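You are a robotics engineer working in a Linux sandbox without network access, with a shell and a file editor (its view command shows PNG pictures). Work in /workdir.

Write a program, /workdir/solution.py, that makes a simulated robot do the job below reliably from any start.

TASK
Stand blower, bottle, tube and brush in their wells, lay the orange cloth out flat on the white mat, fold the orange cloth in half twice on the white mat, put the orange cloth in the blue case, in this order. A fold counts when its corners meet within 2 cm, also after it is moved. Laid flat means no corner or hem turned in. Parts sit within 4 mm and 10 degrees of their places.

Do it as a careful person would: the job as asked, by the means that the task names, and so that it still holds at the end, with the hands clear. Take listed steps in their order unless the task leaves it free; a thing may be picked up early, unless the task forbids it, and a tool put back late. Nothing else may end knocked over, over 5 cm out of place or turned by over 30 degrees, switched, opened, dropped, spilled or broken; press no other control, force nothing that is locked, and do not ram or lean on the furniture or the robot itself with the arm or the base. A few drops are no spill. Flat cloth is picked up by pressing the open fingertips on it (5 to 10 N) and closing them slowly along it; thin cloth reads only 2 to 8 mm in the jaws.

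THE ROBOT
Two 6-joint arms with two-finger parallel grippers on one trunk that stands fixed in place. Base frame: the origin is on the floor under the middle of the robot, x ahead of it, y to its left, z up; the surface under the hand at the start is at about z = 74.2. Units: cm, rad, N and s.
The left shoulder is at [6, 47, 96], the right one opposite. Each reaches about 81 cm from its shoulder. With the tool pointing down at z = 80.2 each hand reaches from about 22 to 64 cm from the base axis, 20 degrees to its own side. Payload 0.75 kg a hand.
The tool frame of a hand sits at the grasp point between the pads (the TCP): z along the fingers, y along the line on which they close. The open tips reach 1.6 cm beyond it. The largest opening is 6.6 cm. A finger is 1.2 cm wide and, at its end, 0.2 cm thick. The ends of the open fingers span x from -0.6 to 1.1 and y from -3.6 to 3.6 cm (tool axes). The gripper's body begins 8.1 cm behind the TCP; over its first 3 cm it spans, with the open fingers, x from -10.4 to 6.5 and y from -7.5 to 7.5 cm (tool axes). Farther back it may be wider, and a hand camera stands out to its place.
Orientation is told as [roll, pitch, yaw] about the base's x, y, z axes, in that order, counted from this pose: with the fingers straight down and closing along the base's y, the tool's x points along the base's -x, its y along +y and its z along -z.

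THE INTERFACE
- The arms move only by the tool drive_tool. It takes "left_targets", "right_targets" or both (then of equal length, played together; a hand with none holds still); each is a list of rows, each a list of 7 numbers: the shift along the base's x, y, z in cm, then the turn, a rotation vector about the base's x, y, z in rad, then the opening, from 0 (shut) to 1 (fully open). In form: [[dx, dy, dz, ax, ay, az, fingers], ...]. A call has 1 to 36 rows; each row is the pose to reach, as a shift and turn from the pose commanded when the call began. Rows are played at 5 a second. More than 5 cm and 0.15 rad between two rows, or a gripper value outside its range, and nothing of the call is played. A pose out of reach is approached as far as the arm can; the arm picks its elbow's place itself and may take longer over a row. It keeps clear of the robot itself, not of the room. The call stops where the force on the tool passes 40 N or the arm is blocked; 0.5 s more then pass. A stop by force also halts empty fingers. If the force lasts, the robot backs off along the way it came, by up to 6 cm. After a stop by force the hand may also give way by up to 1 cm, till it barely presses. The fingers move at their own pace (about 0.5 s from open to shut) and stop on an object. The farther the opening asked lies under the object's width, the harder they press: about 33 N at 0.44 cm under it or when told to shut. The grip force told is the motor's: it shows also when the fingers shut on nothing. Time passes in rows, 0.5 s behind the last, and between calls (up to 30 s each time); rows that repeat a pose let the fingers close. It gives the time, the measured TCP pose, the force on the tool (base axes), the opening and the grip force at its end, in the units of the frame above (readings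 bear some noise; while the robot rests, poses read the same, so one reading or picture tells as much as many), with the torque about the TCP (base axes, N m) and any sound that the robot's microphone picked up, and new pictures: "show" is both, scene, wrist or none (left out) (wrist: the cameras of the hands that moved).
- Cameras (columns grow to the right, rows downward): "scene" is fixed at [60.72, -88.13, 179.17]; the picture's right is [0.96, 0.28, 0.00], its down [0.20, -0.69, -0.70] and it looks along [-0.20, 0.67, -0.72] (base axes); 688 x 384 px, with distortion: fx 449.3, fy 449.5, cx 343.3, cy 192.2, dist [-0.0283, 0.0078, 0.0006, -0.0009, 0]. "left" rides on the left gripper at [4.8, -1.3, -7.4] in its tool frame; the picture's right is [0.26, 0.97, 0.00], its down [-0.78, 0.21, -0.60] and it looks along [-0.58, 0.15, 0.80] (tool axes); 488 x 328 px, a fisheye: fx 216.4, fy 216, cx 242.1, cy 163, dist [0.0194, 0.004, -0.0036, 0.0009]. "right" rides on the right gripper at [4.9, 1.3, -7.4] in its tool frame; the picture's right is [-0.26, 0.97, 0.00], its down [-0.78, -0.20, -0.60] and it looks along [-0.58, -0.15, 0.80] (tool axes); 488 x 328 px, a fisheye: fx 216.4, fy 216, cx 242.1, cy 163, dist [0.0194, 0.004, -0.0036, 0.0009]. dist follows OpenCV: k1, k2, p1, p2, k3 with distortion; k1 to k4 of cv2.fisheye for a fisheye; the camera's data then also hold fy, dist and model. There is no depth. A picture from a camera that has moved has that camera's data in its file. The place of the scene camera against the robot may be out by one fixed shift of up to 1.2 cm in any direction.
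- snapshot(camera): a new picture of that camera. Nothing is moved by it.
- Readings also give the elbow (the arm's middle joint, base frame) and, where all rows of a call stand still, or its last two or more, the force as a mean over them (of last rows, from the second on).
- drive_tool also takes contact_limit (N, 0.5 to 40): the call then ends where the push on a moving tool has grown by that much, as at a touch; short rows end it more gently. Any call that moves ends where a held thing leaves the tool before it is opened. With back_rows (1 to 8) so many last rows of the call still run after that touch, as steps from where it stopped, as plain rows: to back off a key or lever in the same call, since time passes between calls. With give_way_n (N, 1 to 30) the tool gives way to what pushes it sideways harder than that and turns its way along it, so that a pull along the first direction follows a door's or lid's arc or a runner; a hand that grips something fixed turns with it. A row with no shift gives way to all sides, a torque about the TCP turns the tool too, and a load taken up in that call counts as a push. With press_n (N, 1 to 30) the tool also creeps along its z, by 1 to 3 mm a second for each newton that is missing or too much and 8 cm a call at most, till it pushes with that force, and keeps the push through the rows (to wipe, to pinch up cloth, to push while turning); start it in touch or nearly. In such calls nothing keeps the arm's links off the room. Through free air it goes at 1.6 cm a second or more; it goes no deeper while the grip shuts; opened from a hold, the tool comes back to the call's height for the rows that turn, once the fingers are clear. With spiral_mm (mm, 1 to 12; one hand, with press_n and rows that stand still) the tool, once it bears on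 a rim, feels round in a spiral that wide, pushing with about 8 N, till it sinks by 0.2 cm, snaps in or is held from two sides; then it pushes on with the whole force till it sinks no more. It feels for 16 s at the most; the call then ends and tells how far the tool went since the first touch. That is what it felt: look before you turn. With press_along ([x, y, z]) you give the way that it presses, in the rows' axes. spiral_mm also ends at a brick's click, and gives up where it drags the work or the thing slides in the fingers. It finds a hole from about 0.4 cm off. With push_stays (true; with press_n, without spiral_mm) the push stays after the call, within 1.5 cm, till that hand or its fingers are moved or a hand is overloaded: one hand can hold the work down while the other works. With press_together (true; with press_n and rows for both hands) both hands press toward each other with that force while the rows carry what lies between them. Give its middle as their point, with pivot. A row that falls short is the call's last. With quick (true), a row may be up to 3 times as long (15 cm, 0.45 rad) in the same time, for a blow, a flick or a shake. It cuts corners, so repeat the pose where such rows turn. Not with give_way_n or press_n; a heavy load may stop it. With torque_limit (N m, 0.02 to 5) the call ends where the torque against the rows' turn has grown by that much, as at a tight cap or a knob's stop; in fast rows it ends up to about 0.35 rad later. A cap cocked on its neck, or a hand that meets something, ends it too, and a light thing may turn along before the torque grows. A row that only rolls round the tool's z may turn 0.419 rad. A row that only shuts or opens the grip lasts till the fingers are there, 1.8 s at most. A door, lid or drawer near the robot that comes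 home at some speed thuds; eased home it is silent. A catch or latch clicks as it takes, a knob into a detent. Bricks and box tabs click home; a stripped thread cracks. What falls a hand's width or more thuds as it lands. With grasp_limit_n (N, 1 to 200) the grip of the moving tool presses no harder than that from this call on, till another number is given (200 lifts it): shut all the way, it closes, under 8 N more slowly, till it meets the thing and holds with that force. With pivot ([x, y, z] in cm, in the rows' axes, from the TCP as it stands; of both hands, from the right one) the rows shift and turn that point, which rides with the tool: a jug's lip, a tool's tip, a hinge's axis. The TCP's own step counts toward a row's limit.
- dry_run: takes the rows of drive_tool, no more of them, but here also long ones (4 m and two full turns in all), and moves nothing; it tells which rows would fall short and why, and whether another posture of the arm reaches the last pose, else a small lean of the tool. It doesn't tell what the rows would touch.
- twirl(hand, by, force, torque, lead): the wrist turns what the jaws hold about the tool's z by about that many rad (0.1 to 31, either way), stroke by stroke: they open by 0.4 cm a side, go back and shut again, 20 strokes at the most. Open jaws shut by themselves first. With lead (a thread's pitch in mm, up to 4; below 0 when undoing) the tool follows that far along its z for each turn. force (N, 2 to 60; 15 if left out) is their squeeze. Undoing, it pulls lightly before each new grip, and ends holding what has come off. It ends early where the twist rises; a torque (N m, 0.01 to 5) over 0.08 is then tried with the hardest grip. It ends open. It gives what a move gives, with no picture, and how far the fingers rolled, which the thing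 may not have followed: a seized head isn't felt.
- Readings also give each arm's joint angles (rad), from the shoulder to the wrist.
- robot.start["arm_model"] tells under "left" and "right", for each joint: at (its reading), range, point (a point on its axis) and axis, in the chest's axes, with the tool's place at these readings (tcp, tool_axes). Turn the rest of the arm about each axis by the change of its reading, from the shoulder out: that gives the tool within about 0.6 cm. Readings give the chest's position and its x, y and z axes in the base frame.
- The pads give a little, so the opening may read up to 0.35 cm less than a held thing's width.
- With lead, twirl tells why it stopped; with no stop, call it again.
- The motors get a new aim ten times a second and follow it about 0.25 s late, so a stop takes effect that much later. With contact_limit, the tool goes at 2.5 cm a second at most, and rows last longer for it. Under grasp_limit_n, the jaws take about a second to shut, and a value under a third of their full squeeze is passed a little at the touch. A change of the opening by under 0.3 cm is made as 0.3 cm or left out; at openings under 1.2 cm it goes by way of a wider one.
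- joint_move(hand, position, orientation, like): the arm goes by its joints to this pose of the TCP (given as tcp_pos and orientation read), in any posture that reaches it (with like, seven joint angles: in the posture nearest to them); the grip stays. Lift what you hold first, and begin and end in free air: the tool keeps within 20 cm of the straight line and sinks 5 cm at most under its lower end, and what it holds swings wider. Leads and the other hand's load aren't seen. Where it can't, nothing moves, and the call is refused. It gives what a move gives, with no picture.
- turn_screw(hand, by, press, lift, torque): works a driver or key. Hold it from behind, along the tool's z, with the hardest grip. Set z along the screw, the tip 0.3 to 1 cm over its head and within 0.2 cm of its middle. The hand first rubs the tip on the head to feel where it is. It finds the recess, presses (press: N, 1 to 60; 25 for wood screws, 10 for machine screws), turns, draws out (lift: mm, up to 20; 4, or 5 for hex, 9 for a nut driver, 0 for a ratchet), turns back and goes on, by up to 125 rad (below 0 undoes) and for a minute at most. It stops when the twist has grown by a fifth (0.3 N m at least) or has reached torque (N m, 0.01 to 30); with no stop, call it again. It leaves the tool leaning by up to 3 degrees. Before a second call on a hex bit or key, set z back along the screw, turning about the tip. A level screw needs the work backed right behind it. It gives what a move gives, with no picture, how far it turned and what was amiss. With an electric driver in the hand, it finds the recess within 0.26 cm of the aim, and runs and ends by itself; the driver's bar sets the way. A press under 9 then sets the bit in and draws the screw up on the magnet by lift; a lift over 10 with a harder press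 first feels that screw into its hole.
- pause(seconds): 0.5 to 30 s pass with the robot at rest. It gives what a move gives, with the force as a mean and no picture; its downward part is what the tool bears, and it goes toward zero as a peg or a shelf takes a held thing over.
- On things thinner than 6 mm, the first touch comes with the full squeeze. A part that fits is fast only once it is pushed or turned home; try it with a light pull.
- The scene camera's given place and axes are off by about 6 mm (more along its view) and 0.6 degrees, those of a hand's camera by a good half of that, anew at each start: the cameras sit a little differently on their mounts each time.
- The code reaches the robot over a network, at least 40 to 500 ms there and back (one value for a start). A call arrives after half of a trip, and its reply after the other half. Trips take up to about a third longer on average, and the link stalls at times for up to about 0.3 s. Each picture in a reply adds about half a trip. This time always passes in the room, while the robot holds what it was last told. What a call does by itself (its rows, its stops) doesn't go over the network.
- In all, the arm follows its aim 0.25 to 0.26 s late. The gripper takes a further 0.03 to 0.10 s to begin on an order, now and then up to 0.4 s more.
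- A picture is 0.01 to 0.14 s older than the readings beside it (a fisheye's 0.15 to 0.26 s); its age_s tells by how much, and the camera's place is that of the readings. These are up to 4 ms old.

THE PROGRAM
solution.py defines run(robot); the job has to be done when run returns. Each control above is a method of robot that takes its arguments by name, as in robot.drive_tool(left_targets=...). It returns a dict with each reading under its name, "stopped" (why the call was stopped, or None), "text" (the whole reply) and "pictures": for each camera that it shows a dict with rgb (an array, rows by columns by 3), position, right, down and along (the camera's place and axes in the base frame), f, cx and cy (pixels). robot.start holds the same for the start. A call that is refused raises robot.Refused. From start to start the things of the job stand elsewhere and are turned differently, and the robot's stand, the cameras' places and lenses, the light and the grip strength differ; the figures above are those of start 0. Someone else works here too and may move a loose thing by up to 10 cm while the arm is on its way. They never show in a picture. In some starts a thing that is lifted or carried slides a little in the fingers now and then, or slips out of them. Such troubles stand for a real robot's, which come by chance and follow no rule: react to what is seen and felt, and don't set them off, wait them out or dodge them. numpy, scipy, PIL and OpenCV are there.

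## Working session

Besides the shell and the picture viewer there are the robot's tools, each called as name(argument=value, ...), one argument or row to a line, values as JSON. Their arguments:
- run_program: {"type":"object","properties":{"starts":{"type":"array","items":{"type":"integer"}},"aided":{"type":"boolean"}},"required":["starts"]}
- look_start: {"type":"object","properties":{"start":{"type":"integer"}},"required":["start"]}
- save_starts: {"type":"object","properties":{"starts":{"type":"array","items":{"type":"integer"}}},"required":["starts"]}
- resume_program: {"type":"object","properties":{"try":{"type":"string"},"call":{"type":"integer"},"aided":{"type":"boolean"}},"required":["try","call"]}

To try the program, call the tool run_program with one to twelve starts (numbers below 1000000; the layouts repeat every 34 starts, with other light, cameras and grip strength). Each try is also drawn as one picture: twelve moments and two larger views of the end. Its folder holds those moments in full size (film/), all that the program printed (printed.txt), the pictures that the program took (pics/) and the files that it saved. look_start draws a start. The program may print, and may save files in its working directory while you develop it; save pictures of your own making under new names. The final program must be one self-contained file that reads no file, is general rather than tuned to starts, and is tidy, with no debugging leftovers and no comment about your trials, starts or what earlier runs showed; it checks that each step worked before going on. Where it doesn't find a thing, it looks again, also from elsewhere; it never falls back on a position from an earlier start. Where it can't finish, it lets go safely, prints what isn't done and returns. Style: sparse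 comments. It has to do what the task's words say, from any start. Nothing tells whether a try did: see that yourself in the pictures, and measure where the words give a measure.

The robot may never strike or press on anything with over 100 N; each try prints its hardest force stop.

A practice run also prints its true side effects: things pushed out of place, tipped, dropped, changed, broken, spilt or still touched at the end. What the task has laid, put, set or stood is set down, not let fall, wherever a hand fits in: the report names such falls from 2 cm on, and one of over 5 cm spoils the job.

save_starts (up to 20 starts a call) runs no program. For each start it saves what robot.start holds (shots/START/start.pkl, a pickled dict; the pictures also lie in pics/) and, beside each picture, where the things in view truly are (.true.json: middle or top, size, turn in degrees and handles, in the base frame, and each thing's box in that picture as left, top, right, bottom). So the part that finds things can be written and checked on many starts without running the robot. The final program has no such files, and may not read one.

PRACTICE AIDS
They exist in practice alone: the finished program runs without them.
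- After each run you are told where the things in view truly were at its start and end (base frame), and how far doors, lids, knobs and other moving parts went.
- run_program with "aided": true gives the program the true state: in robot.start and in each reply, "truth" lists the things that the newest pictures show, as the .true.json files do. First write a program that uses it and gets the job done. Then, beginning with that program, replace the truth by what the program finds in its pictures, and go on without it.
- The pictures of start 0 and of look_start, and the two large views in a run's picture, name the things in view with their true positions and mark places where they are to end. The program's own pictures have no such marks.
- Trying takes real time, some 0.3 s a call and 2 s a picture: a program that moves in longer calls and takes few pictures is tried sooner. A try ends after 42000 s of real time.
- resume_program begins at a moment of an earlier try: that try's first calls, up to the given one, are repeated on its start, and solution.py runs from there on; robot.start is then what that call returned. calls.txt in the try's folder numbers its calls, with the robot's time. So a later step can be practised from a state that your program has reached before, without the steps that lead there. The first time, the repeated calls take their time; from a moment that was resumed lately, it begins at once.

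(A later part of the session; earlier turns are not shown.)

View /workdir/v/a.png

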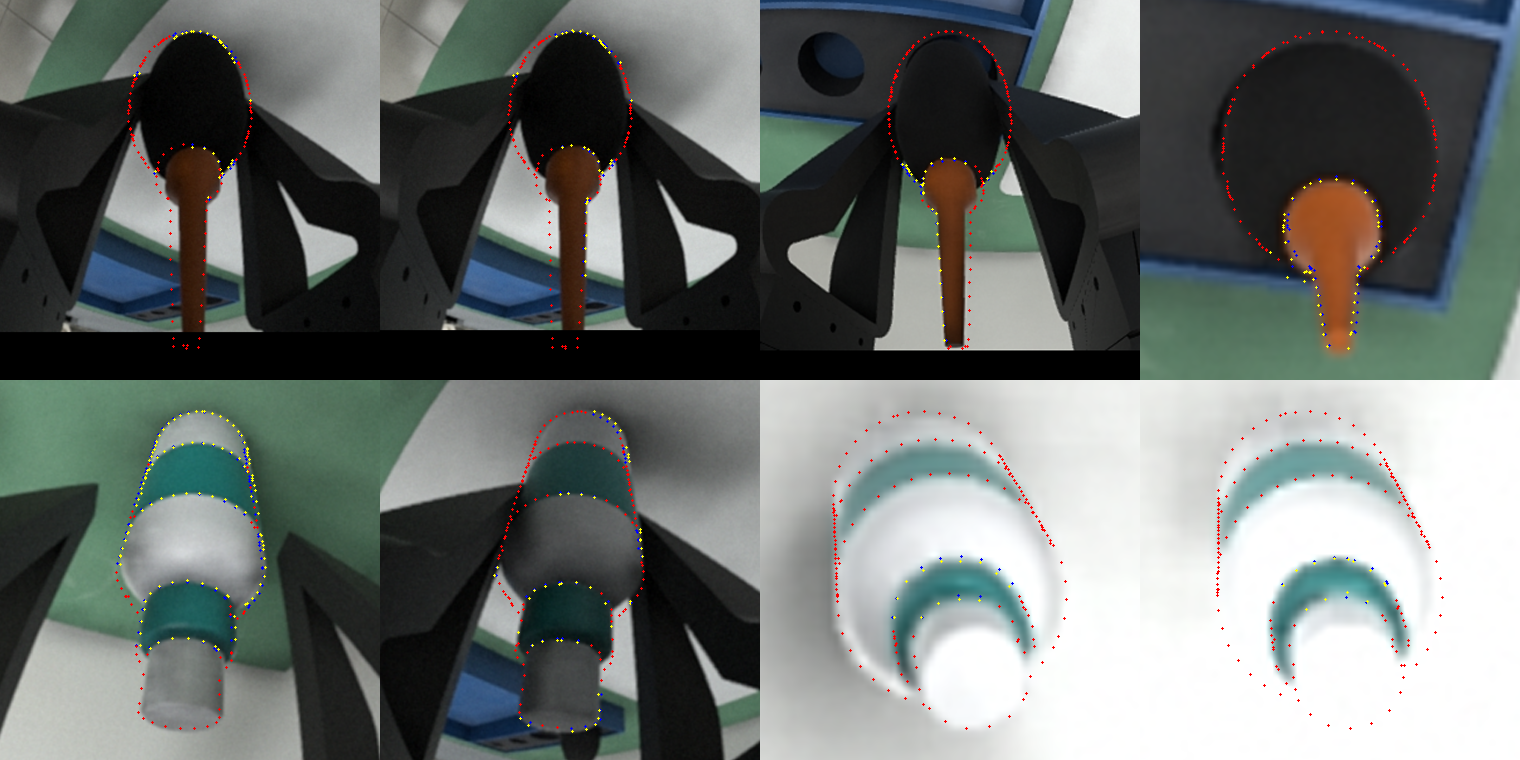

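```bash
cd /workdir; python3 - <<'E'
s=open('src/a_core.py').read()
a=s.index('BLACK, WHITE, GREEN'); b=s.index('class View:')
s=s[:a]+'''BLACK, WHITE, GREEN, TEAL, YELLOW, ORANGE, RED, BLUE = range(8)
# each colour as it is lit plainly, with a sheen, and in shade
PALETTE = np.array([[(32, 32, 32)] * 3, [(130, 130, 130)] * 3, [(82, 116, 95), (82, 116, 95), (40, 58, 46)],
                    [(35, 105, 102), (110, 152, 150), (32, 58, 56)], [(137, 115, 29), (190, 172, 100), (70, 58, 18)],
                    [(165, 88, 38), (190, 125, 85), (80, 42, 18)], [(100, 38, 32), (150, 90, 84), (55, 24, 21)],
                    [(70, 105, 155), (110, 135, 170), (25, 45, 75)]], np.float32)


def tint(rgb):
    level = rgb.mean(-1, keepdims=True)
    return np.concatenate([(rgb - level) / (3 * level + 12), 0.08 * np.log(np.clip(level, 32, 130))], -1)


def likeness(rgb):
    """How much each pixel is of each colour of the palette."""
    tints = tint(PALETTE).reshape(-1, 4)
    score = (tint(rgb) @ tints.T - 0.5 * norm(tints) ** 2) / 0.03**2
    score = np.exp(score.reshape(rgb.shape[:-1] + PALETTE.shape[:2]).max(-1) - score.max(-1, keepdims=True))
    return score / score.sum(-1, keepdims=True)


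'''+s[b:]
a=s.index('            like = np.lib.stride_tricks'); b=s.index('        j, height = peak(change, np.where(ends')
s=s[:a]+'''            inner, outer = rgb[:, 4:-12] + 4, rgb[:, 12:-4] + 4
            brighter = np.log(inner.mean(-1) / outer.mean(-1)) * np.where(colours == BLACK, -1, 1)[:, None]
            richer = ((tint(inner) - tint(outer))[..., :3] * unit(tint(PALETTE[colours, :1])[..., :3])).sum(-1)
            ends &= np.where(colours[:, None] <= WHITE, brighter > 0.12, richer > 0.02)
'''+s[b:]
open('src/a_core.py','w').write(s)
s=open('src/c_things.py').read()
s=s.replace('''def axes_about(axis):
    x = unit(np.cross(axis, [0.6, 0.8, 0.01] if abs(axis[2]) > 0.7 else UP))
    return np.array([x, np.cross(axis, x), axis]).T
''','''def axes_about(axis):
    x = unit(np.cross(axis, [0.6, 0.8, 0.01] if abs(axis[2]) > 0.7 else UP))
    return np.array([x, np.cross(axis, x), axis]).T
''')
s=s.replace('''    def match(self, views, foot, axis, freedom, reaches=(7, 3, 1.5)):''','''    def match(self, views, foot, axis, freedom, reaches=(7, 3, 1.5), squash=np.eye(3)):''')
s=s.replace("axes, pivot = axes_about(axis), foot","axes, pivot = squash @ axes_about(axis), foot")
s=s.replace("self.outline((view.p - p) @ R)","self.outline(np.linalg.solve(R, view.p - p))")
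s=s.replace("(6, 1.32), (6.6, 0.8)])], 3.6, 10)","(6, 1.32), (6.6, 0.8)])], 3.4, 4)")
open('src/c_things.py','w').write(s)
s=open('src/d_items.py').read()
s=s.replace('''        shares, foot, axis = item.match([view], foot, axis, freedom, (16, 8, 3, 1.5))''','''        squash = np.eye(3) - np.outer(R[:, 1], R[:, 1]) * np.clip(1 - (view.opening + 0.25) / item.width, 0, 0.3)
        shares, foot, axis = item.match([view], foot, axis, freedom, (16, 8, 3, 1.5), squash)''')
s=s.replace('''        return p + (item.top - item.hold + 3) * UP - 7 * at_height(R[:, 2], 0), R''','''        return p + (item.top - item.hold + 3) * UP - (3 + 5 * norm(R[:2, 2])) * np.cross(R[:, 1], UP), R''')
open('src/d_items.py','w').write(s)
E
./build.sh e13.py; cat > t.py <<'E'
exec(open('lib.py').read())
K=kit(); ims=[]
for run,off in (('13',np.r_[.06,.19,0]),('9',np.r_[-.8,.5,0]),('3',np.r_[-.27,-.18,0])):
  S=load(f'runs/026_start{run}/shots'); mat=Mat(next(x['top'] for v in S for x in v.truth if 'mat' in x['name'])[:2]+off[:2],0)
  n=0
  for i,v in enumerate(S):
    if i<14: continue
    p,R=v.tool
    for it in K[:2]:
        t=next((x for x in v.truth if it.name in x['name']),None)
        if not t: continue
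        cen=np.array(t['centre'])+off; loc=(cen-p)@R
        if v.opening<4 and norm(loc)<4:
            foot=cen-UP*it.top/2; zero=np.zeros(3); axis=UP
            freedom = np.array([np.r_[0.8 * axis, zero], np.r_[0.15 * np.cross(axis, R[:, 1]), zero], np.r_[0.04 * R[:, 1], zero],np.r_[zero, 0.08 * R[:, 1]],np.r_[zero,.03*np.cross(axis,R[:,1])]])
            for mode in (.25,0):
              squash = np.eye(3) - np.outer(R[:, 1], R[:, 1]) * np.clip(1 - (v.opening + mode) / it.width, 0, 0.3)
              sh,f,a=it.match([v],foot,UP,freedom,(16,8,3,1.5),squash)
              print(run,i,it.name,v.t,loc,t['tilt'],'|',mode,sh,(f+a*it.top/2-cen)@R,np.degrees(a@R-UP@R)[:2]) if mode==0 or it.name=='bottle' or i%3==0 else 0
        elif it.name=='bottle' and v.opening>6 and n<7 and norm(loc)<16:
            ok=it.find([v],mat); n+=1; print('   find',i,ok,round(it.share,2),it.foot-cen+UP*5.1 if ok else '')
E
python3 t.py 2>&1 | grep -v Warn
```

```text
   find 16 False 0.0 
13 17 blower 73.0 [ 0.15 -0.03 -1.23] 1 | 0 [0.58] [ 0.38 -0.09 -0.57] [1.41 0.78]
13 18 blower 79.3 [ 0.18 -0.1  -1.27] 1 | 0.25 [0.68] [ 0.13  0.05 -0.24] [0.53 0.39]
13 18 blower 79.3 [ 0.18 -0.1  -1.27] 1 | 0 [0.57] [ 0.28 -0.02 -0.44] [1.59 0.59]
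13 19 blower 80.7 [ 0.14 -0.09 -1.3 ] 1 | 0 [0.61] [ 0.33 -0.03 -0.42] [1.99 0.66]
13 22 blower 108.0 [ 0.09  0.13 -1.22] 1 | 0 [0.52] [ 0.32  0.09 -0.55] [1.65 0.54]
13 23 blower 112.8 [-0.02  0.12 -1.2 ] 1 | 0 [0.47] [ 0.42  0.1  -0.53] [2.82 0.32]
13 24 blower 115.1 [ 0.03  0.16 -1.19] 4 | 0.25 [0.54] [ 0.19  0.   -0.25] [2.9  0.23]
13 24 blower 115.1 [ 0.03  0.16 -1.19] 4 | 0 [0.43] [ 0.48  0.09 -0.59] [ 2.87 -0.26]
13 25 blower 121.2 [ 0.01  0.08 -1.22] 6 | 0 [0.41] [ 0.56  0.18 -0.58] [ 2.8  -0.74]
   find 30 True 0.85 [-0.05  0.06  0.  ]
13 32 bottle 157.9 [ 0.06 -0.03  0.64] 0 | 0.25 [0.77] [0.02 0.04 0.06] [-0.16 -0.3 ]
13 32 bottle 157.9 [ 0.06 -0.03  0.64] 0 | 0 [0.47] [ 0.28 -0.03 -0.39] [ 2.13 -1.14]
13 33 bottle 165.3 [ 0.07 -0.    0.64] 1 | 0.25 [0.65] [ 0.05 -0.   -0.02] [ 0.68 -0.59]
13 33 bottle 165.3 [ 0.07 -0.    0.64] 1 | 0 [0.41] [ 0.22 -0.03 -0.29] [ 2.28 -1.4 ]
13 34 bottle 166.9 [ 0.08 -0.05  0.66] 1 | 0.25 [0.67] [ 0.02  0.05 -0.01] [-0.99 -0.91]
13 34 bottle 166.9 [ 0.08 -0.05  0.66] 1 | 0 [0.45] [ 0.11  0.08 -0.14] [-0.06 -1.36]
   find 35 True 0.71 [0.01 0.05 0.  ]
   find 36 True 0.67 [0.04 0.05 0.  ]
   find 37 True 0.64 [0.03 0.   0.  ]
   find 44 True 0.69 [0.01 0.05 0.  ]
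   find 45 True 0.7 [0.01 0.03 0.  ]
   find 15 True 0.81 [-0.09 -0.05  0.  ]
9 17 bottle 85.5 [ 0.26 -0.01  0.86] 1 | 0.25 [0.68] [-0.02  0.02 -0.04] [-0.87 -0.08]
9 17 bottle 85.5 [ 0.26 -0.01  0.86] 1 | 0 [0.49] [ 0.16 -0.02 -0.38] [ 1.13 -0.91]
9 18 bottle 90.2 [0.26 0.01 0.84] 0 | 0.25 [0.6] [-0.03  0.02  0.04] [-0.28  0.16]
9 18 bottle 90.2 [0.26 0.01 0.84] 0 | 0 [0.42] [ 0.13 -0.04 -0.34] [ 3.12 -0.9 ]
9 19 bottle 93.5 [0.21 0.03 0.75] 0 | 0.25 [0.7] [ 0.02 -0.01  0.09] [-0.35  0.02]
9 19 bottle 93.5 [0.21 0.03 0.75] 0 | 0 [0.48] [ 0.18 -0.05 -0.2 ] [ 1.48 -0.9 ]
9 22 blower 123.0 [-0.88  0.15 -0.88] 1 | 0 [0.63] [ 0.34 -0.2  -0.51] [ 2.18 -0.59]
9 23 blower 130.3 [-0.86  0.13 -0.88] 1 | 0 [0.58] [ 0.29 -0.17 -0.47] [ 2.7  -0.47]
9 24 blower 133.2 [-0.88  0.14 -0.86] 3 | 0.25 [0.73] [-0.09 -0.06 -0.05] [1.39 0.72]
9 24 blower 133.2 [-0.88  0.14 -0.86] 3 | 0 [0.59] [ 0.32 -0.18 -0.52] [ 4.74 -0.31]
9 30 blower 182.5 [-0.32  0.01 -1.43] 0 | 0.25 [0.66] [-0.   -0.07 -0.08] [-0.4  -0.41]
9 30 blower 182.5 [-0.32  0.01 -1.43] 0 | 0 [0.57] [ 0.31  0.03 -0.49] [1.93 0.09]
9 31 blower 187.3 [-0.34 -0.12 -1.32] 1 | 0 [0.45] [ 0.29  0.14 -0.57] [ 2.86 -0.81]
9 32 blower 190.2 [-0.4  -0.13 -1.3 ] 8 | 0 [0.46] [ 0.49  0.19 -0.6 ] [ 5.76 -1.52]
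9 33 blower 198.1 [-0.36 -0.07 -1.31] 14 | 0.25 [0.26] [ 0.56  0.09 -0.45] [ 0.96 -3.49]
9 33 blower 198.1 [-0.36 -0.07 -1.31] 14 | 0 [0.33] [ 0.85  0.14 -0.81] [ 4.28 -1.65]
9 34 blower 200.6 [-0.41 -0.1  -1.36] 9 | 0 [0.48] [ 0.37  0.14 -0.53] [ 9.45 -0.3 ]
9 35 blower 203.5 [-0.44 -0.1  -1.36] 4 | 0 [0.5] [ 0.44  0.16 -0.42] [ 0.55 -1.95]
9 36 blower 211.9 [-0.51 -0.09 -1.31] 6 | 0.25 [0.42] [ 0.29  0.08 -0.33] [ 1.28 -1.74]
9 36 blower 211.9 [-0.51 -0.09 -1.31] 6 | 0 [0.46] [ 0.43  0.15 -0.55] [ 3.94 -1.69]
   find 40 True 0.69 [-0.01  0.    0.  ]
   find 43 True 0.76 [-0.02  0.01  0.  ]
   find 46 True 0.72 [-0.03  0.01  0.  ]
   find 49 True 0.69 [-0.01 -0.01  0.  ]
   find 52 True 0.7 [ 0.01 -0.01  0.  ]
   find 55 True 0.69 [ 0.04 -0.05  0.  ]
   find 15 True 0.87 [0.15 0.26 0.  ]
   find 20 True 0.87 [0.12 0.34 0.  ]
   find 21 False 0.0 
3 22 blower 107.5 [-0.78 -0.13 -1.02] 1 | 0 [0.55] [ 0.45 -0.09 -0.63] [ 3.68 -2.1 ]
3 23 blower 113.3 [-1.02 -0.29 -0.81] 0 | 0 [0.54] [ 0.69  0.07 -0.84] [ 4.  -1.2]
3 24 blower 115.7 [-1.1  -0.17 -0.86] 9 | 0.25 [0.74] [ 0.17  0.12 -0.17] [ 5.79 -1.21]
3 24 blower 115.7 [-1.1  -0.17 -0.86] 9 | 0 [0.58] [ 0.82 -0.06 -0.87] [11.86 -2.58]
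3 30 blower 159.0 [ 0.39 -0.08 -1.43] 0 | 0.25 [0.73] [-0.2   0.11 -0.21] [0.56 0.19]
3 30 blower 159.0 [ 0.39 -0.08 -1.43] 0 | 0 [0.57] [ 0.01  0.2  -0.46] [ 1.73 -0.18]
3 31 blower 163.1 [ 0.28 -0.19 -1.34] 1 | 0 [0.58] [ 0.11  0.32 -0.55] [ 2.25 -0.43]
3 32 blower 165.4 [ 0.25 -0.18 -1.37] 0 | 0 [0.52] [ 0.19  0.33 -0.51] [-0.34 -1.09]
3 33 blower 171.7 [ 0.32 -0.18 -1.43] 3 | 0.25 [0.47] [ 0.09  0.29 -0.36] [-0.26 -0.67]
3 33 blower 171.7 [ 0.32 -0.18 -1.43] 3 | 0 [0.4] [ 0.33  0.41 -0.66] [ 0.24 -0.72]
   find 35 True 0.78 [0.15 0.22 0.  ]
   find 36 True 0.78 [0.14 0.28 0.  ]
   find 37 True 0.82 [0.16 0.26 0.  ]
3 39 bottle 205.7 [ 0.32 -0.31  0.9 ] 2 | 0.25 [0.8] [-0.18  0.3   0.03] [-0.02 -1.78]
3 39 bottle 205.7 [ 0.32 -0.31  0.9 ] 2 | 0 [0.71] [-0.05  0.25 -0.21] [ 0.75 -1.86]
3 40 bottle 211.6 [ 0.07 -0.31  0.94] 2 | 0.25 [0.57] [ 0.07  0.31 -0.02] [ 0.75 -1.39]
3 40 bottle 211.6 [ 0.07 -0.31  0.94] 2 | 0 [0.56] [ 0.16  0.28 -0.13] [ 1.44 -1.55]
3 41 bottle 213.2 [ 0.07 -0.24  0.93] 2 | 0.25 [0.71] [ 0.07  0.24 -0.02] [ 1.15 -1.44]
3 41 bottle 213.2 [ 0.07 -0.24  0.93] 2 | 0 [0.62] [ 0.16  0.22 -0.12] [ 1.45 -1.36]
   find 42 True 0.74 [0.08 0.3  0.  ]
```

```bash
cd /workdir; python3 - <<'E'
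s=open('src/d_items.py').read()
s=s.replace("np.clip(1 - (view.opening + 0.25) / item.width, 0, 0.3)","np.clip(1 - (view.opening + 0.36) / item.width, 0, 0.3)")
s=s.replace('''        if shares[0] > 0.15:
            self.held = (foot - p) @ R, axis @ R
''','''        foot, axis = (foot - p) @ R, axis @ R
        if shares[0] > 0.3 and (norm(foot - self.held[0]) > 0.3 or norm(axis - self.held[1]) > 0.045):
            self.held = foot, axis
''')
open('src/d_items.py','w').write(s)
s=open('dev.py').read()
s=s.replace('''    print(*a,file=open('log.txt','a'),flush=True)''','''    print(*[str(x).replace('np.float64','').replace('array','') if not isinstance(x,float) else round(x,2) for x in a],file=open('log.txt','a'),flush=True)''')
open('dev.py','w').write(s)
E
./build.sh e13.py
```

```text
(no output)
```

run_program(
  starts=[9,13,3,31,32,18],
  aided=true,
)

```text
start 9: the program ran to its end; ended at 287 s after 156 calls; force stops 0; side effects: ck bottle is still touched; picture: runs/027_start9/film.png
truly, at the start (base frame, cm): black air blower middle [73.4, 34.9, 79.4], turned -119.0 degrees; white spray bottle middle [65.8, 33.4, 79.1], turned -158.0 degrees; yellow swab tube middle [54.4, 34.3, 78.2], turned 53.0 degrees; red keyboard brush middle [60.9, 26.7, 78.6], turned -108.0 degrees; orange cloth middle [39.5, 37.3, 75.9], its own corners [[36.7, 34.4, 74.1], [45.0, 31.1, 74.1], [37.3, 32.0, 74.7], [36.1, 50.3, 74.2]], 21% lying open; white mat top [53.5, 1.0, 74.2], turned -90.0 degrees; blue case top [47.0, -32.5, 74.4], turned -90.0 degrees
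truly, at the end (base frame, cm): black air blower middle [61.6, -24.3, 79.8], turned 165.0 degrees; white spray bottle middle [36.8, -2.2, 79.3], turned 172.0 degrees; yellow swab tube middle [54.4, 34.3, 78.2], turned 53.0 degrees; red keyboard brush middle [60.9, 26.7, 78.6], turned -108.0 degrees; orange cloth middle [39.5, 37.3, 75.9], its own corners [[36.7, 34.4, 74.1], [45.0, 31.1, 74.1], [37.3, 32.0, 74.7], [36.1, 50.3, 74.2]], 21% lying open; white mat top [53.5, 1.0, 74.2], turned -90.0 degrees; blue case top [47.0, -32.5, 74.4], turned -90.0 degrees; blue case middle [50.3, -32.5, 75.5], turned -90.0 degrees
FAILED Trouble("the bottle's well is out of reach")

start 13: the program ran to its end; ended at 604 s after 438 calls; force stops 0; side effects: none; picture: runs/027_start13/film.png
truly, at the start (base frame, cm): black air blower middle [54.8, 41.6, 79.4], turned -17.0 degrees; white spray bottle middle [64.8, 50.7, 79.1], turned -159.0 degrees; yellow swab tube middle [63.3, 37.9, 78.2], turned -23.0 degrees; red keyboard brush middle [70.7, 20.0, 78.6], turned -93.0 degrees; orange cloth middle [35.5, 33.6, 76.4], its own corners [[31.5, 32.4, 74.1], [39.5, 26.9, 74.1], [30.8, 36.2, 74.3], [38.2, 47.8, 74.1]], 23% lying open; white mat top [48.5, 1.0, 74.2], turned -90.0 degrees; blue case top [42.0, -32.5, 74.4], turned -90.0 degrees; blue case middle [45.2, -32.5, 75.5], turned -90.0 degrees
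truly, at the end (base frame, cm): black air blower middle [56.8, -24.2, 79.8], turned -109.0 degrees; white spray bottle middle [56.6, -30.5, 79.5], turned 144.0 degrees; yellow swab tube middle [56.6, -35.9, 78.6], turned -58.0 degrees; red keyboard brush middle [56.8, -40.8, 79.0], turned -115.0 degrees; orange cloth middle [35.5, 33.6, 76.4], its own corners [[31.5, 32.4, 74.1], [39.5, 26.9, 74.1], [30.8, 36.2, 74.3], [38.2, 47.8, 74.1]], 23% lying open; white mat top [48.5, 1.0, 74.2], turned -90.0 degrees; blue case top [42.1, -32.3, 74.4], turned -90.0 degrees; blue case middle [45.3, -32.3, 75.5], turned -90.0 degrees
CHECKPOINT packed t 604.0

start 3: the program ran to its end; ended at 494 s after 314 calls; force stops 1, the hardest at 51 N; side effects: none; picture: runs/027_start3/film.png
truly, at the start (base frame, cm): black air blower middle [65.7, 27.0, 79.4], turned -166.0 degrees; white spray bottle middle [56.9, 35.1, 79.1], turned 154.0 degrees; yellow swab tube middle [44.6, 55.5, 78.2], turned 93.0 degrees; red keyboard brush middle [54.5, 29.1, 78.6], turned -87.0 degrees; orange cloth middle [31.4, 35.8, 75.7], its own corners [[27.6, 35.3, 74.1], [34.2, 29.2, 74.1], [34.2, 30.2, 76.7], [34.9, 48.3, 74.2]], 24% lying open; white mat top [43.5, 6.0, 74.2], turned -90.0 degrees; blue case top [37.0, -27.5, 74.4], turned -90.0 degrees; blue case middle [40.2, -27.5, 75.5], turned -90.0 degrees
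truly, at the end (base frame, cm): black air blower middle [50.5, -19.0, 79.8], turned 53.0 degrees; white spray bottle middle [50.6, -25.1, 79.5], turned 100.0 degrees; yellow swab tube middle [50.7, -30.7, 78.6], turned 34.0 degrees; red keyboard brush middle [34.2, 17.0, 75.0], turned -119.0 degrees; orange cloth middle [31.4, 35.8, 75.7], its own corners [[27.6, 35.3, 74.1], [34.2, 29.2, 74.1], [34.2, 30.2, 76.7], [34.9, 48.3, 74.2]], 24% lying open; white mat top [43.5, 6.0, 74.2], turned -90.0 degrees; blue case top [36.0, -27.1, 74.4], turned -89.0 degrees; blue case middle [39.3, -27.1, 75.5], turned -89.0 degrees
FAILED Trouble('fallen')

start 31: the program ran to its end; ended at 681 s after 353 calls; force stops 0; side effects: none; picture: runs/027_start31/film.png
truly, at the start (base frame, cm): black air blower middle [50.7, 31.8, 79.4], turned 7.0 degrees; white spray bottle middle [54.6, 53.8, 79.1], turned -2.0 degrees; yellow swab tube middle [59.8, 26.1, 78.2], turned 82.0 degrees; red keyboard brush middle [71.0, 20.2, 78.6], turned -90.0 degrees; orange cloth middle [35.1, 38.5, 76.4], its own corners [[30.7, 36.7, 74.1], [35.1, 29.3, 74.1], [28.9, 36.7, 77.5], [41.9, 48.0, 74.2]], 19% lying open; white mat top [48.5, 1.0, 74.2], turned -90.0 degrees; blue case top [42.0, -32.5, 74.4], turned -90.0 degrees; blue case middle [45.2, -32.5, 75.5], turned -90.0 degrees
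truly, at the end (base frame, cm): black air blower middle [56.7, -24.4, 79.8], turned -68.0 degrees; white spray bottle middle [56.5, -30.7, 79.5], turned -161.0 degrees; yellow swab tube middle [56.5, -36.1, 78.6], turned 53.0 degrees; red keyboard brush middle [56.7, -41.1, 79.0], turned -119.0 degrees; orange cloth middle [35.1, 38.5, 76.4], its own corners [[30.7, 36.7, 74.1], [35.1, 29.3, 74.1], [28.9, 36.7, 77.5], [41.9, 48.0, 74.2]], 19% lying open; white mat top [48.5, 1.0, 74.2], turned -90.0 degrees; blue case top [42.0, -32.5, 74.4], turned -90.0 degrees; blue case middle [45.2, -32.5, 75.5], turned -90.0 degrees
FAILED Trouble('fallen')

start 32: the program ran to its end; ended at 291 s after 185 calls; force stops 0; side effects: ck tube is still touched; picture: runs/027_start32/film.png
truly, at the start (base frame, cm): black air blower middle [55.4, 37.1, 79.4], turned 66.0 degrees; white spray bottle middle [66.6, 42.2, 79.1], turned -79.0 degrees; yellow swab tube middle [70.1, 29.3, 78.2], turned 67.0 degrees; red keyboard brush middle [45.9, 33.3, 78.6], turned -52.0 degrees; orange cloth middle [32.9, 42.7, 76.5], its own corners [[29.8, 40.7, 74.1], [38.2, 36.6, 74.1], [28.9, 36.9, 81.1], [32.4, 56.7, 74.5]], 20% lying open; white mat top [43.5, 6.0, 74.2], turned -90.0 degrees; blue case top [37.0, -27.5, 74.4], turned -90.0 degrees; blue case middle [40.2, -27.5, 75.5], turned -90.0 degrees
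truly, at the end (base frame, cm): black air blower middle [51.6, -19.4, 79.8], turned 13.0 degrees; white spray bottle middle [51.7, -25.8, 79.5], turned -137.0 degrees; yellow swab tube middle [69.7, 29.7, 79.5], turned 67.0 degrees; red keyboard brush middle [45.9, 33.3, 78.6], turned -52.0 degrees; orange cloth middle [32.9, 42.7, 76.5], its own corners [[29.8, 40.7, 74.1], [38.2, 36.6, 74.1], [28.9, 36.9, 81.1], [32.4, 56.7, 74.5]], 20% lying open; white mat top [43.5, 6.0, 74.2], turned -90.0 degrees; blue case top [37.0, -27.5, 74.4], turned -90.0 degrees; blue case middle [40.2, -27.5, 75.5], turned -90.0 degrees; silver upright middle [33.5, -75.0, 77.0], turned -90.0 degrees
FAILED OutOfReach('the left hand cannot reach [54. 15. 81.]')

start 18: the program ran to its end; ended at 672 s after 342 calls; force stops 0; side effects: none; picture: runs/027_start18/film.png
truly, at the start (base frame, cm): black air blower middle [43.0, 38.0, 79.4], turned 105.0 degrees; white spray bottle middle [55.1, 36.8, 79.1], turned 38.0 degrees; yellow swab tube middle [45.3, 46.8, 78.2], turned 92.0 degrees; red keyboard brush middle [37.6, 35.6, 78.6], turned -68.0 degrees; orange cloth middle [25.6, 47.8, 76.0], its own corners [[22.5, 44.8, 74.1], [29.2, 38.8, 74.1], [20.9, 43.3, 77.3], [30.2, 59.4, 74.1]], 21% lying open; white mat top [38.5, 11.0, 74.2], turned -90.0 degrees; blue case top [32.0, -22.5, 74.4], turned -90.0 degrees; blue case middle [35.2, -22.5, 75.5], turned -90.0 degrees
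truly, at the end (base frame, cm): black air blower middle [46.9, -14.3, 79.8], turned -46.0 degrees; white spray bottle middle [46.7, -20.7, 79.5], turned -29.0 degrees; yellow swab tube middle [46.5, -26.1, 78.6], turned 34.0 degrees; red keyboard brush middle [46.6, -31.1, 79.0], turned -95.0 degrees; orange cloth middle [25.6, 47.8, 76.0], its own corners [[22.5, 44.8, 74.1], [29.2, 38.8, 74.1], [20.9, 43.3, 77.3], [30.2, 59.4, 74.1]], 21% lying open; white mat top [38.5, 11.0, 74.2], turned -90.0 degrees; blue case top [32.0, -22.5, 74.4], turned -90.0 degrees; blue case middle [35.3, -22.5, 75.5], turned -90.0 degrees; silver upright middle [28.5, -70.0, 77.0], turned -90.0 degrees; black cross rail middle [41.0, -70.0, 79.1], turned 0.0 degrees
CHECKPOINT packed t 671.7
```

```bash
cd /workdir; for s in 13 18; do echo == $s; grep -E "over|  in |home|in well|LOST|PACKED|STOP" runs/027_start$s/log.txt | cut -c1-130; done; for s in 9 32; do echo == $s;  tail -14 runs/027_start$s/log.txt | cut -c1-160; done
```

```text
== 13
  over [-0.38 -0.22 -0.03] T[0.12 0.03 0.1 ] 1 [ 5.7  2.8 -2.2]
  in None [ 0.34 -0.08 -0.32] [ 0.  -0.1  0. ]
  over [0.19 0.13 0.57] T[ 0.17  0.07 -0.2 ] 1 [-0.3  0.2 -3.5]
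  in stopped in row 1 (right hand): the force on the tool changed by as much as was asked; the commanded pose now lies on the row'
  over [-0.06 -0.05  0.39] T[ 0.25  0.07 -0.22] 2 [ 4.9  1.9 -1.5]
  in None [0.16 0.22 0.  ] [-3.1 -2.6  2. ]
  over [ 0.07 -0.01  0.55] T[ 0.22  0.02 -0.18] 5 [-1.9 -2.3 -0.8]
  in None [ 0.09  0.04 -0.07] [-1.3 -0.2  4.7]
  over [ 0.01 -0.    0.39] T[ 0.13 -0.06 -0.02] 2 [-5.6 -1.9  0.1]
  in None [-0.22 -0.11 -0.94] [-1.8 -1.   1.5]
  home None [0.08 0.19 0.19] [-7.1 -3.7  0.5]
  in well [0.76] [0.12 0.24 0.18] [0. 0. 1.] T[ 0.14  0.33 -0.  ] 0
PACKED blower 166.4 [119]
  over [-0.17 -0.    0.59] T[-0.07 -0.01  0.28] 1 [-1.6 -0.2 -2.3]
  in None [ 0.01  0.05 -0.26] [ 0.6  0.6 -0.7]
  over [ 0.13 -0.    0.52] T[-0.08 -0.1   0.35] 1 [ 0.2  0.2 -3.3]
  in None [ 0.27  0.12 -0.31] [0.3 0.6 0.8]
  over [ 0.41 -0.02  0.64] T[-0.06 -0.21  0.33] 1 [-3.8 -0.6  0.2]
  in None [-0.17  0.02 -1.06] [2.9 0.1 1.4]
  home None [-0.05 -0.06 -0.07] [0.2 0.  0. ]
  in well [0.81] [-0.01 -0.09  0.1 ] [-0.01 -0.01  1.  ] T[-0.05 -0.13 -0.  ] 0
PACKED bottle 284.2 [201]
  over [0.1  0.04 0.4 ] T[ 0.05 -0.04 -0.  ] 0 [ 6.1  1.4 -1.2]
  in None [ 0.03 -0.03 -0.31] [1.3 0.6 1.1]
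  over [-0.13  0.    0.22] T[ 0.02  0.09 -0.03] 1 [3.5 0.5 0. ]
  in stopped in row 5 (right hand): the force on the tool changed by as much as was asked; the commanded pose now lies on the row'
  over [-0.33  0.13  0.32] T[ 0.14  0.06 -0.32] 2 [-2.1 -0.4 -0.1]
  in None [ 0.05 -0.2  -1.02] [0.6 1.4 1.1]
  home None [-0.07 -0.05 -0.01] [-3.6 -1.3  1.1]
  in well [0.77] [0.24 0.57 0.18] [-0.05 -0.1   0.99] T[-0.09 -0.12  0.02] 0
  over [0.07 0.04 0.55] T[ 0.02  0.05 -0.06] 1 [-0.2 -0.3 -1.7]
  in None [ 0.06  0.09 -0.4 ] [0.5 0.  1.3]
  home None [ 0.04 -0.03  0.16] [1.  0.3 5.2]
  in well [0.65] [ 0.38  0.68 -0.02] [-0.04 -0.09  1.  ] T[ 0.09 -0.01  0.02] 0
  over [0.07 0.02 0.3 ] T[ 0.24  0.17 -0.5 ] 2 [ 1.2  0.3 -2.6]
  in None [ 0.07  0.09 -0.3 ] [-1.6 -1.1  1.7]
  over [-0.18 -0.1   0.28] T[ 0.28  0.08 -0.49] 4 [ 2.3  0.4 -1.5]
  in None [ 0.09  0.08 -0.51] [-0.8 -0.1  2.2]
  home stopped in row 5 (right hand): the force on the tool changed by as much as was asked; the commanded pose now lies on the ro
  in well [0.78] [0.25 0.48 0.23] [-0.05 -0.08  1.  ] T[-0.11 -0.02  0.02] 0
PACKED tube 485.9 [351]
  over [0.11 0.17 0.5 ] T[-0.02  0.02  0.37] 8 [ 6.2  0.1 -1.1]
  in None [ 0.25 -0.14 -0.31] [-1.5  0.5  4.6]
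  over [-0.02 -0.07  0.42] T[-0.02  0.13  0.25] 7 [ 0.9 -0.1 -2.6]
  in None [ 0.08  0.1  -0.3 ] [-0.2 -0.4  2.5]
  over [-0.14 -0.17  0.21] T[-0.    0.05  0.36] 4 [-0.6  0.  -2. ]
  in None [ 0.3  -0.05 -0.28] [-1.8 -0.1  3.1]
  over [-0.01  0.03  0.42] T[-0.02 -0.02  0.25] 4 [-3.9 -0.5 -0.6]
  in None [-0.17 -0.21 -0.9 ] [-1.1 -0.5  0.7]
  home None [ 0.02 -0.02 -0.1 ] [-0.5 -0.8  1.5]
  in well [0.7] [-0.01 -0.07  0.77] [-0.01 -0.04  1.  ] T[ 0.07  0.11 -0.  ] 0
PACKED brush 600.3 [437]
== 18
  over [0.01 0.02 0.41] T[ 0.06  0.06 -0.14] 5 [ 4.9  4.6 -2.6]
  in None [ 0.16  0.02 -0.2 ] [-0.1 -0.2  1.9]
  over [-0.06 -0.02  0.41] T[ 0.14  0.09 -0.04] 5 [-1.5 -0.1 -3.3]
  in None [ 0.2   0.01 -0.22] [0.3 0.5 1.7]
  over [-0.01  0.14  0.64] T[ 0.09  0.03 -0.07] 6 [-3.5 -2.2  0.5]
  in None [-0.18 -0.02 -0.84] [-0.7 -0.8  2.7]
  home None [0.21 0.22 0.29] [-5.5 -2.7  2.5]
  in well [0.79] [-0.01 -0.05  0.55] [0.02 0.03 1.  ] T[ 0.28  0.17 -0.  ] 0
PACKED blower 207.8 [103]
  over [0.12 0.17 0.4 ] T[-0.19 -0.12  0.27] 4 [2.3 1.1 0.5]
  in None [-0.33 -0.16 -0.97] [0.4 0.9 1. ]
  home None [-0.08 -0.07 -0.23] [0.1 0.6 1.5]
  in well [0.81] [ 0.14 -0.01  0.08] [-0.01 -0.01  1.  ] T[ 0.02 -0.05 -0.  ] 0
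PACKED bottle 320.4 [159]
  over [-0.08 -0.01  0.39] T[-0.07 -0.14  0.1 ] 1 [-3.7 -1.6  0.5]
  in None [-0.06 -0.05 -0.92] [1.7 2.4 2.2]
  home None [-0.09 -0.09 -0.04] [-0.8 -1.1  3.5]
  in well [0.59] [0.38 0.52 0.02] [-0.06 -0.08  0.99] T[-0.05 -0.04  0.02] 0
  over [-0.   -0.05  0.41] T[-0.05  0.06  0.18] 4 [-4.1 -1.7 -0.1]
  in None [-0.02 -0.09 -0.84] [ 1.  -0.1  1.1]
  home None [-0.09  0.05 -0.08] [ 1.9 -0.3  1.9]
  in well [0.91] [0.32 0.57 0.12] [-0.04 -0.08  1.  ] T[0.05 0.01 0.02] 0
  over [ 0.07 -0.01  0.46] T[-0.15 -0.07  0.14] 1 [-1.3  0.1 -2.1]
  in None [-0.09 -0.14 -0.99] [ 1.9 -0.4  1.6]
  home None [-0.11  0.06 -0.09] [0.6 0.6 1.8]
  in well [0.77] [-0.08  0.08 -0.1 ] [0. 0. 1.] T[-0.18  0.02  0.02] 0
PACKED tube 541.8 [275]
  over [0.24 0.12 0.39] T[-0.01  0.22 -0.32] 2 [ 2.5  1.3 -0.6]
  in stopped in row 3 (right hand): the force on the tool changed by as much as was asked; the commanded pose now lies on the row'
  over [-0.02  0.03  0.46] T[ 0.05  0.12 -0.29] 2 [-2.9 -1.7 -0.9]
  in None [-0.02 -0.09 -0.88] [0.5 0.7 1.2]
  home None [0.06 0.   0.24] [-2.9 -2.3  9.7]
  in well [0.79] [-0.15 -0.19  0.65] [-0.01 -0.01  1.  ] T[-0.07  0.04 -0.  ] 0
PACKED brush 666.7 [341]
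== 9
FAILED 287.1 Traceback (most recent call last):
  File "solution.py", line 1491, in record
    try: body(c)
         ~~~~^^^
  File "solution.py", line 1507, in body
    c.pack(it); log('PACKED',it.name,c.reading['t'],c.ncalls)
    ~~~~~~^^^^
  File "solution.py", line 1265, in pack
    self.insert(item)
    ~~~~~~~~~~~^^^^^^
  File "solution.py", line 1197, in insert
    raise Trouble(f"the {item.name}'s well is out of reach")
<run_path>.Trouble: the bottle's well is out of reach

== 32
  closed 2.39 9.2 [ 3.95 -0.02  4.24] [-0.72 -0.   -0.69]
  carry at 76.2 [35.22 -2.84 74.2 ] -1.29
  held 2.39 [0.82] [-0.05  0.01  0.02] [ 0.02  0.   -0.02] T[-0.07 -0.12  0.01] 1
FAILED 290.4 ^^^^^^^^^^^^^^^^^^^^^^^^^^^^^^^^^^^^^^^^^^
  File "solution.py", line 579, in move
    return self.follow(paths, grips, rest, **options)
           ~~~~~~~~~~~^^^^^^^^^^^^^^^^^^^^^^^^^^^^^^^
  File "solution.py", line 559, in follow
    plans = {arm: arm.rows([path[i] for i in part], openings[arm][part], gain) for arm, path in paths.items()}
                  ~~~~~~~~^^^^^^^^^^^^^^^^^^^^^^^^^^^^^^^^^^^^^^^^^^^^^^^^^^^^
  File "solution.py", line 511, in rows
    raise OutOfReach(f"the {self.name} hand cannot reach {np.round(p)}")
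<run_path>.OutOfReach: the left hand cannot reach [54. 15. 81.]
```

```bash
cd /workdir; for s in 3 31; do echo == $s; grep -E "over|  in |home|in well|LOST|PACKED|STOP" runs/027_start$s/log.txt | cut -c1-130|tail -24;  tail -9 runs/027_start$s/log.txt | head -4| cut -c1-160; done; grep -B12 -A2 STOP runs/027_start3/log.txt | cut -c1-200
```

```text
== 3
  in None [-0.19  0.03 -0.83] [-0.6 -1.3  0.2]
  home None [ 0.1   0.11 -0.02] [0.5 1.  2.1]
  in well [0.24] [-1.3   0.43  0.84] [ 0.15 -0.03  0.99] T[-1.28  0.5  -0.  ] 0
STOP 118 stopped in row 2 (right hand): the force on the tool passed its limit at 51 N (the readings are from after the stop); the
  over [0.06 0.02 0.53] T[-0.04  0.   -0.06] 0 [ 0.2 -0.1 -1.3]
  in None [ 0.35  0.01 -0.5 ] [0.4 0.2 0.8]
  home None [-0.11  0.02 -0.03] [1.1 0.3 1.8]
  in well [0.68] [ 0.06 -0.04  0.32] [-0.03  0.04  1.  ] T[-0.17  0.02 -0.  ] 0
PACKED blower 221.4 [141]
  over [ 0.01 -0.02  0.52] T[ 0.02 -0.14 -0.05] 0 [-0.3 -0.3 -0.1]
  in None [-0.13 -0.07 -0.91] [-0.4 -1.8  0.6]
  home None [-0.04  0.05  0.  ] [0.  0.7 4.3]
  in well [0.81] [0.01 0.11 0.01] [-0.01 -0.01  1.  ] T[-0.06  0.04 -0.  ] 0
PACKED bottle 314.1 [199]
  over [-0.11  0.13  0.42] T[-0.02 -0.09  0.07] 0 [-0.8  0.3 -2.8]
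  in None [ 0.12  0.03 -0.43] [-0.9  0.5  2.1]
  home None [ 0.14 -0.05 -0.01] [-1.4  0.   2.8]
  in well [0.71] [0.44 0.56 0.03] [-0.06 -0.09  0.99] T[-0.02 -0.16  0.02] 0
  over [0.45 0.2  1.85] T[-0.07 -0.09 -0.15] 1 [ 5.   1.5 -1.2]
  in None [-0.13  0.07 -0.85] [-4.4 -2.2  0.9]
  home None [0.32 0.04 0.23] [-6.6 -1.4  1. ]
  in well [0.76] [ 0.15  0.06 -0.05] [-0.02 -0.02  1.  ] T[-0.03 -0.09  0.02] 0
PACKED tube 447.3 [287]
    c.pack(it); log('PACKED',it.name,c.reading['t'],c.ncalls)
    try: body(c)
         ~~~~^^^
  File "solution.py", line 1507, in body
    c.pack(it); log('PACKED',it.name,c.reading['t'],c.ncalls)
== 31
  home None [-0.05  0.05  0.03] [1.9 1.2 0. ]
  in well [0.78] [-0.05  0.    0.04] [-0.01 -0.01  1.  ] T[-0.11 -0.05 -0.  ] 0
PACKED bottle 292.1 [151]
  over [-0.2  -0.03  0.67] T[ 0.19  0.13 -0.78] 1 [-4.6 -1.5 -1.1]
  in stopped in row 6 (right hand): the force on the tool changed by as much as was asked; the commanded pose now lies on the row'
  home None [0.34 0.39 0.77] [-7.7 -1.3  0.5]
  in well [0.81] [0.3  0.58 0.12] [-0.03 -0.08  1.  ] T[0.09 0.   0.02] 0
  over [ 0.27 -0.    0.61] T[-0.05 -0.02 -0.11] 1 [-3.1 -1.4 -1.1]
  in None [-0.02  0.09 -0.93] [2.1 0.8 1.6]
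  home None [-0.2  -0.11  0.1 ] [-5.8 -1.5  5.1]
  in well [0.72] [-0.08  0.02 -0.03] [0. 0. 1.] T[-0.08  0.08  0.02] 0
PACKED tube 455.2 [239]
  over [ 0.32 -0.12  0.57] T[-0.13  0.04  0.2 ] 5 [4.4 0.2 0.4]
  in None [ 0.09 -0.05 -0.23] [-0.1 -0.8  3.5]
  over [-0.25 -0.03  0.07] T[0.04 0.14 0.1 ] 4 [ 4.9  0.9 -0.5]
  in stopped in row 4 (right hand): the force on the tool changed by as much as was asked; the commanded pose now lies on the row'
  over [-0.17  0.01  0.19] T[ 0.08  0.1  -0.32] 1 [ 6.9  1.4 -0.6]
  in None [ 0.01 -0.02 -0.36] [-1.1  0.4  1.8]
  home None [0.13 0.09 0.29] [-1.4  0.4  4.8]
  in well [0.72] [ 0.   -0.11  0.93] [-0.01 -0.05  1.  ] T[ 0.11  0.11 -0.  ] 0
LOST the brush is not where it was
LOST the brush is not where it was
LOST the brush is not where it was
    c.pack(it); log('PACKED',it.name,c.reading['t'],c.ncalls)
    try: body(c)
         ~~~~^^^
  File "solution.py", line 1507, in body
    c.pack(it); log('PACKED',it.name,c.reading['t'],c.ncalls)
  case [ 37.07 -27.43   0.  ] 1.0
  held 3.55 [0.52] [-0.12 -0.    0.04] [-0.01 -0.   -0.  ] T[-0.18 -0.19  0.06] 1
  over [-0.01  0.    0.36] T[-0.08  0.    0.11] 0 [0.2 0.  0.5]
  in None [-0.19  0.03 -0.83] [-0.6 -1.3  0.2]
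  held 3.55 [0.43] [ 0.22  0.04 -0.1 ] [-0.04 -0.    0.  ] T[ 0.18  0.03 -0.05] 1
  home None [ 0.1   0.11 -0.02] [0.5 1.  2.1]
  in well [0.24] [-1.3   0.43  0.84] [ 0.15 -0.03  0.99] T[-1.28  0.5  -0.  ] 0
locate blower [('blower', ([ 50.49, -18.63,  74.  ]), (1.0), (0.74))]
locate blower [('blower', ([ 50.56, -18.77,  74.  ]), (1.0), (1.3)), ('bottle', ([ 50.55, -25.  ,  74.  ]), (1.0), (0.62))]
blower way ((-0.9358023211936161), (0.1)) 177.3
  before [-0.  -0.4  0. ] 0.56 T[-0.19  0.32  0.4 ] 0
  around [ 0.04 -0.    0.  ] [0.23] T[-0.23  0.32  0.4 ] 0 [-0.05  0.01  0.63]
STOP 118 stopped in row 2 (right hand): the force on the tool passed its limit at 51 N (the readings are from after the stop); the commanded pose is now the measured one
  closed 3.6 1.3 [0.62 0.06 4.53] [-0.1   0.   -0.99]
  held 3.62 [0.47] [ 0.35  0.   -0.48] [-0.03 -0.    0.  ] T[ 0.06 -0.15  0.08] 2
```

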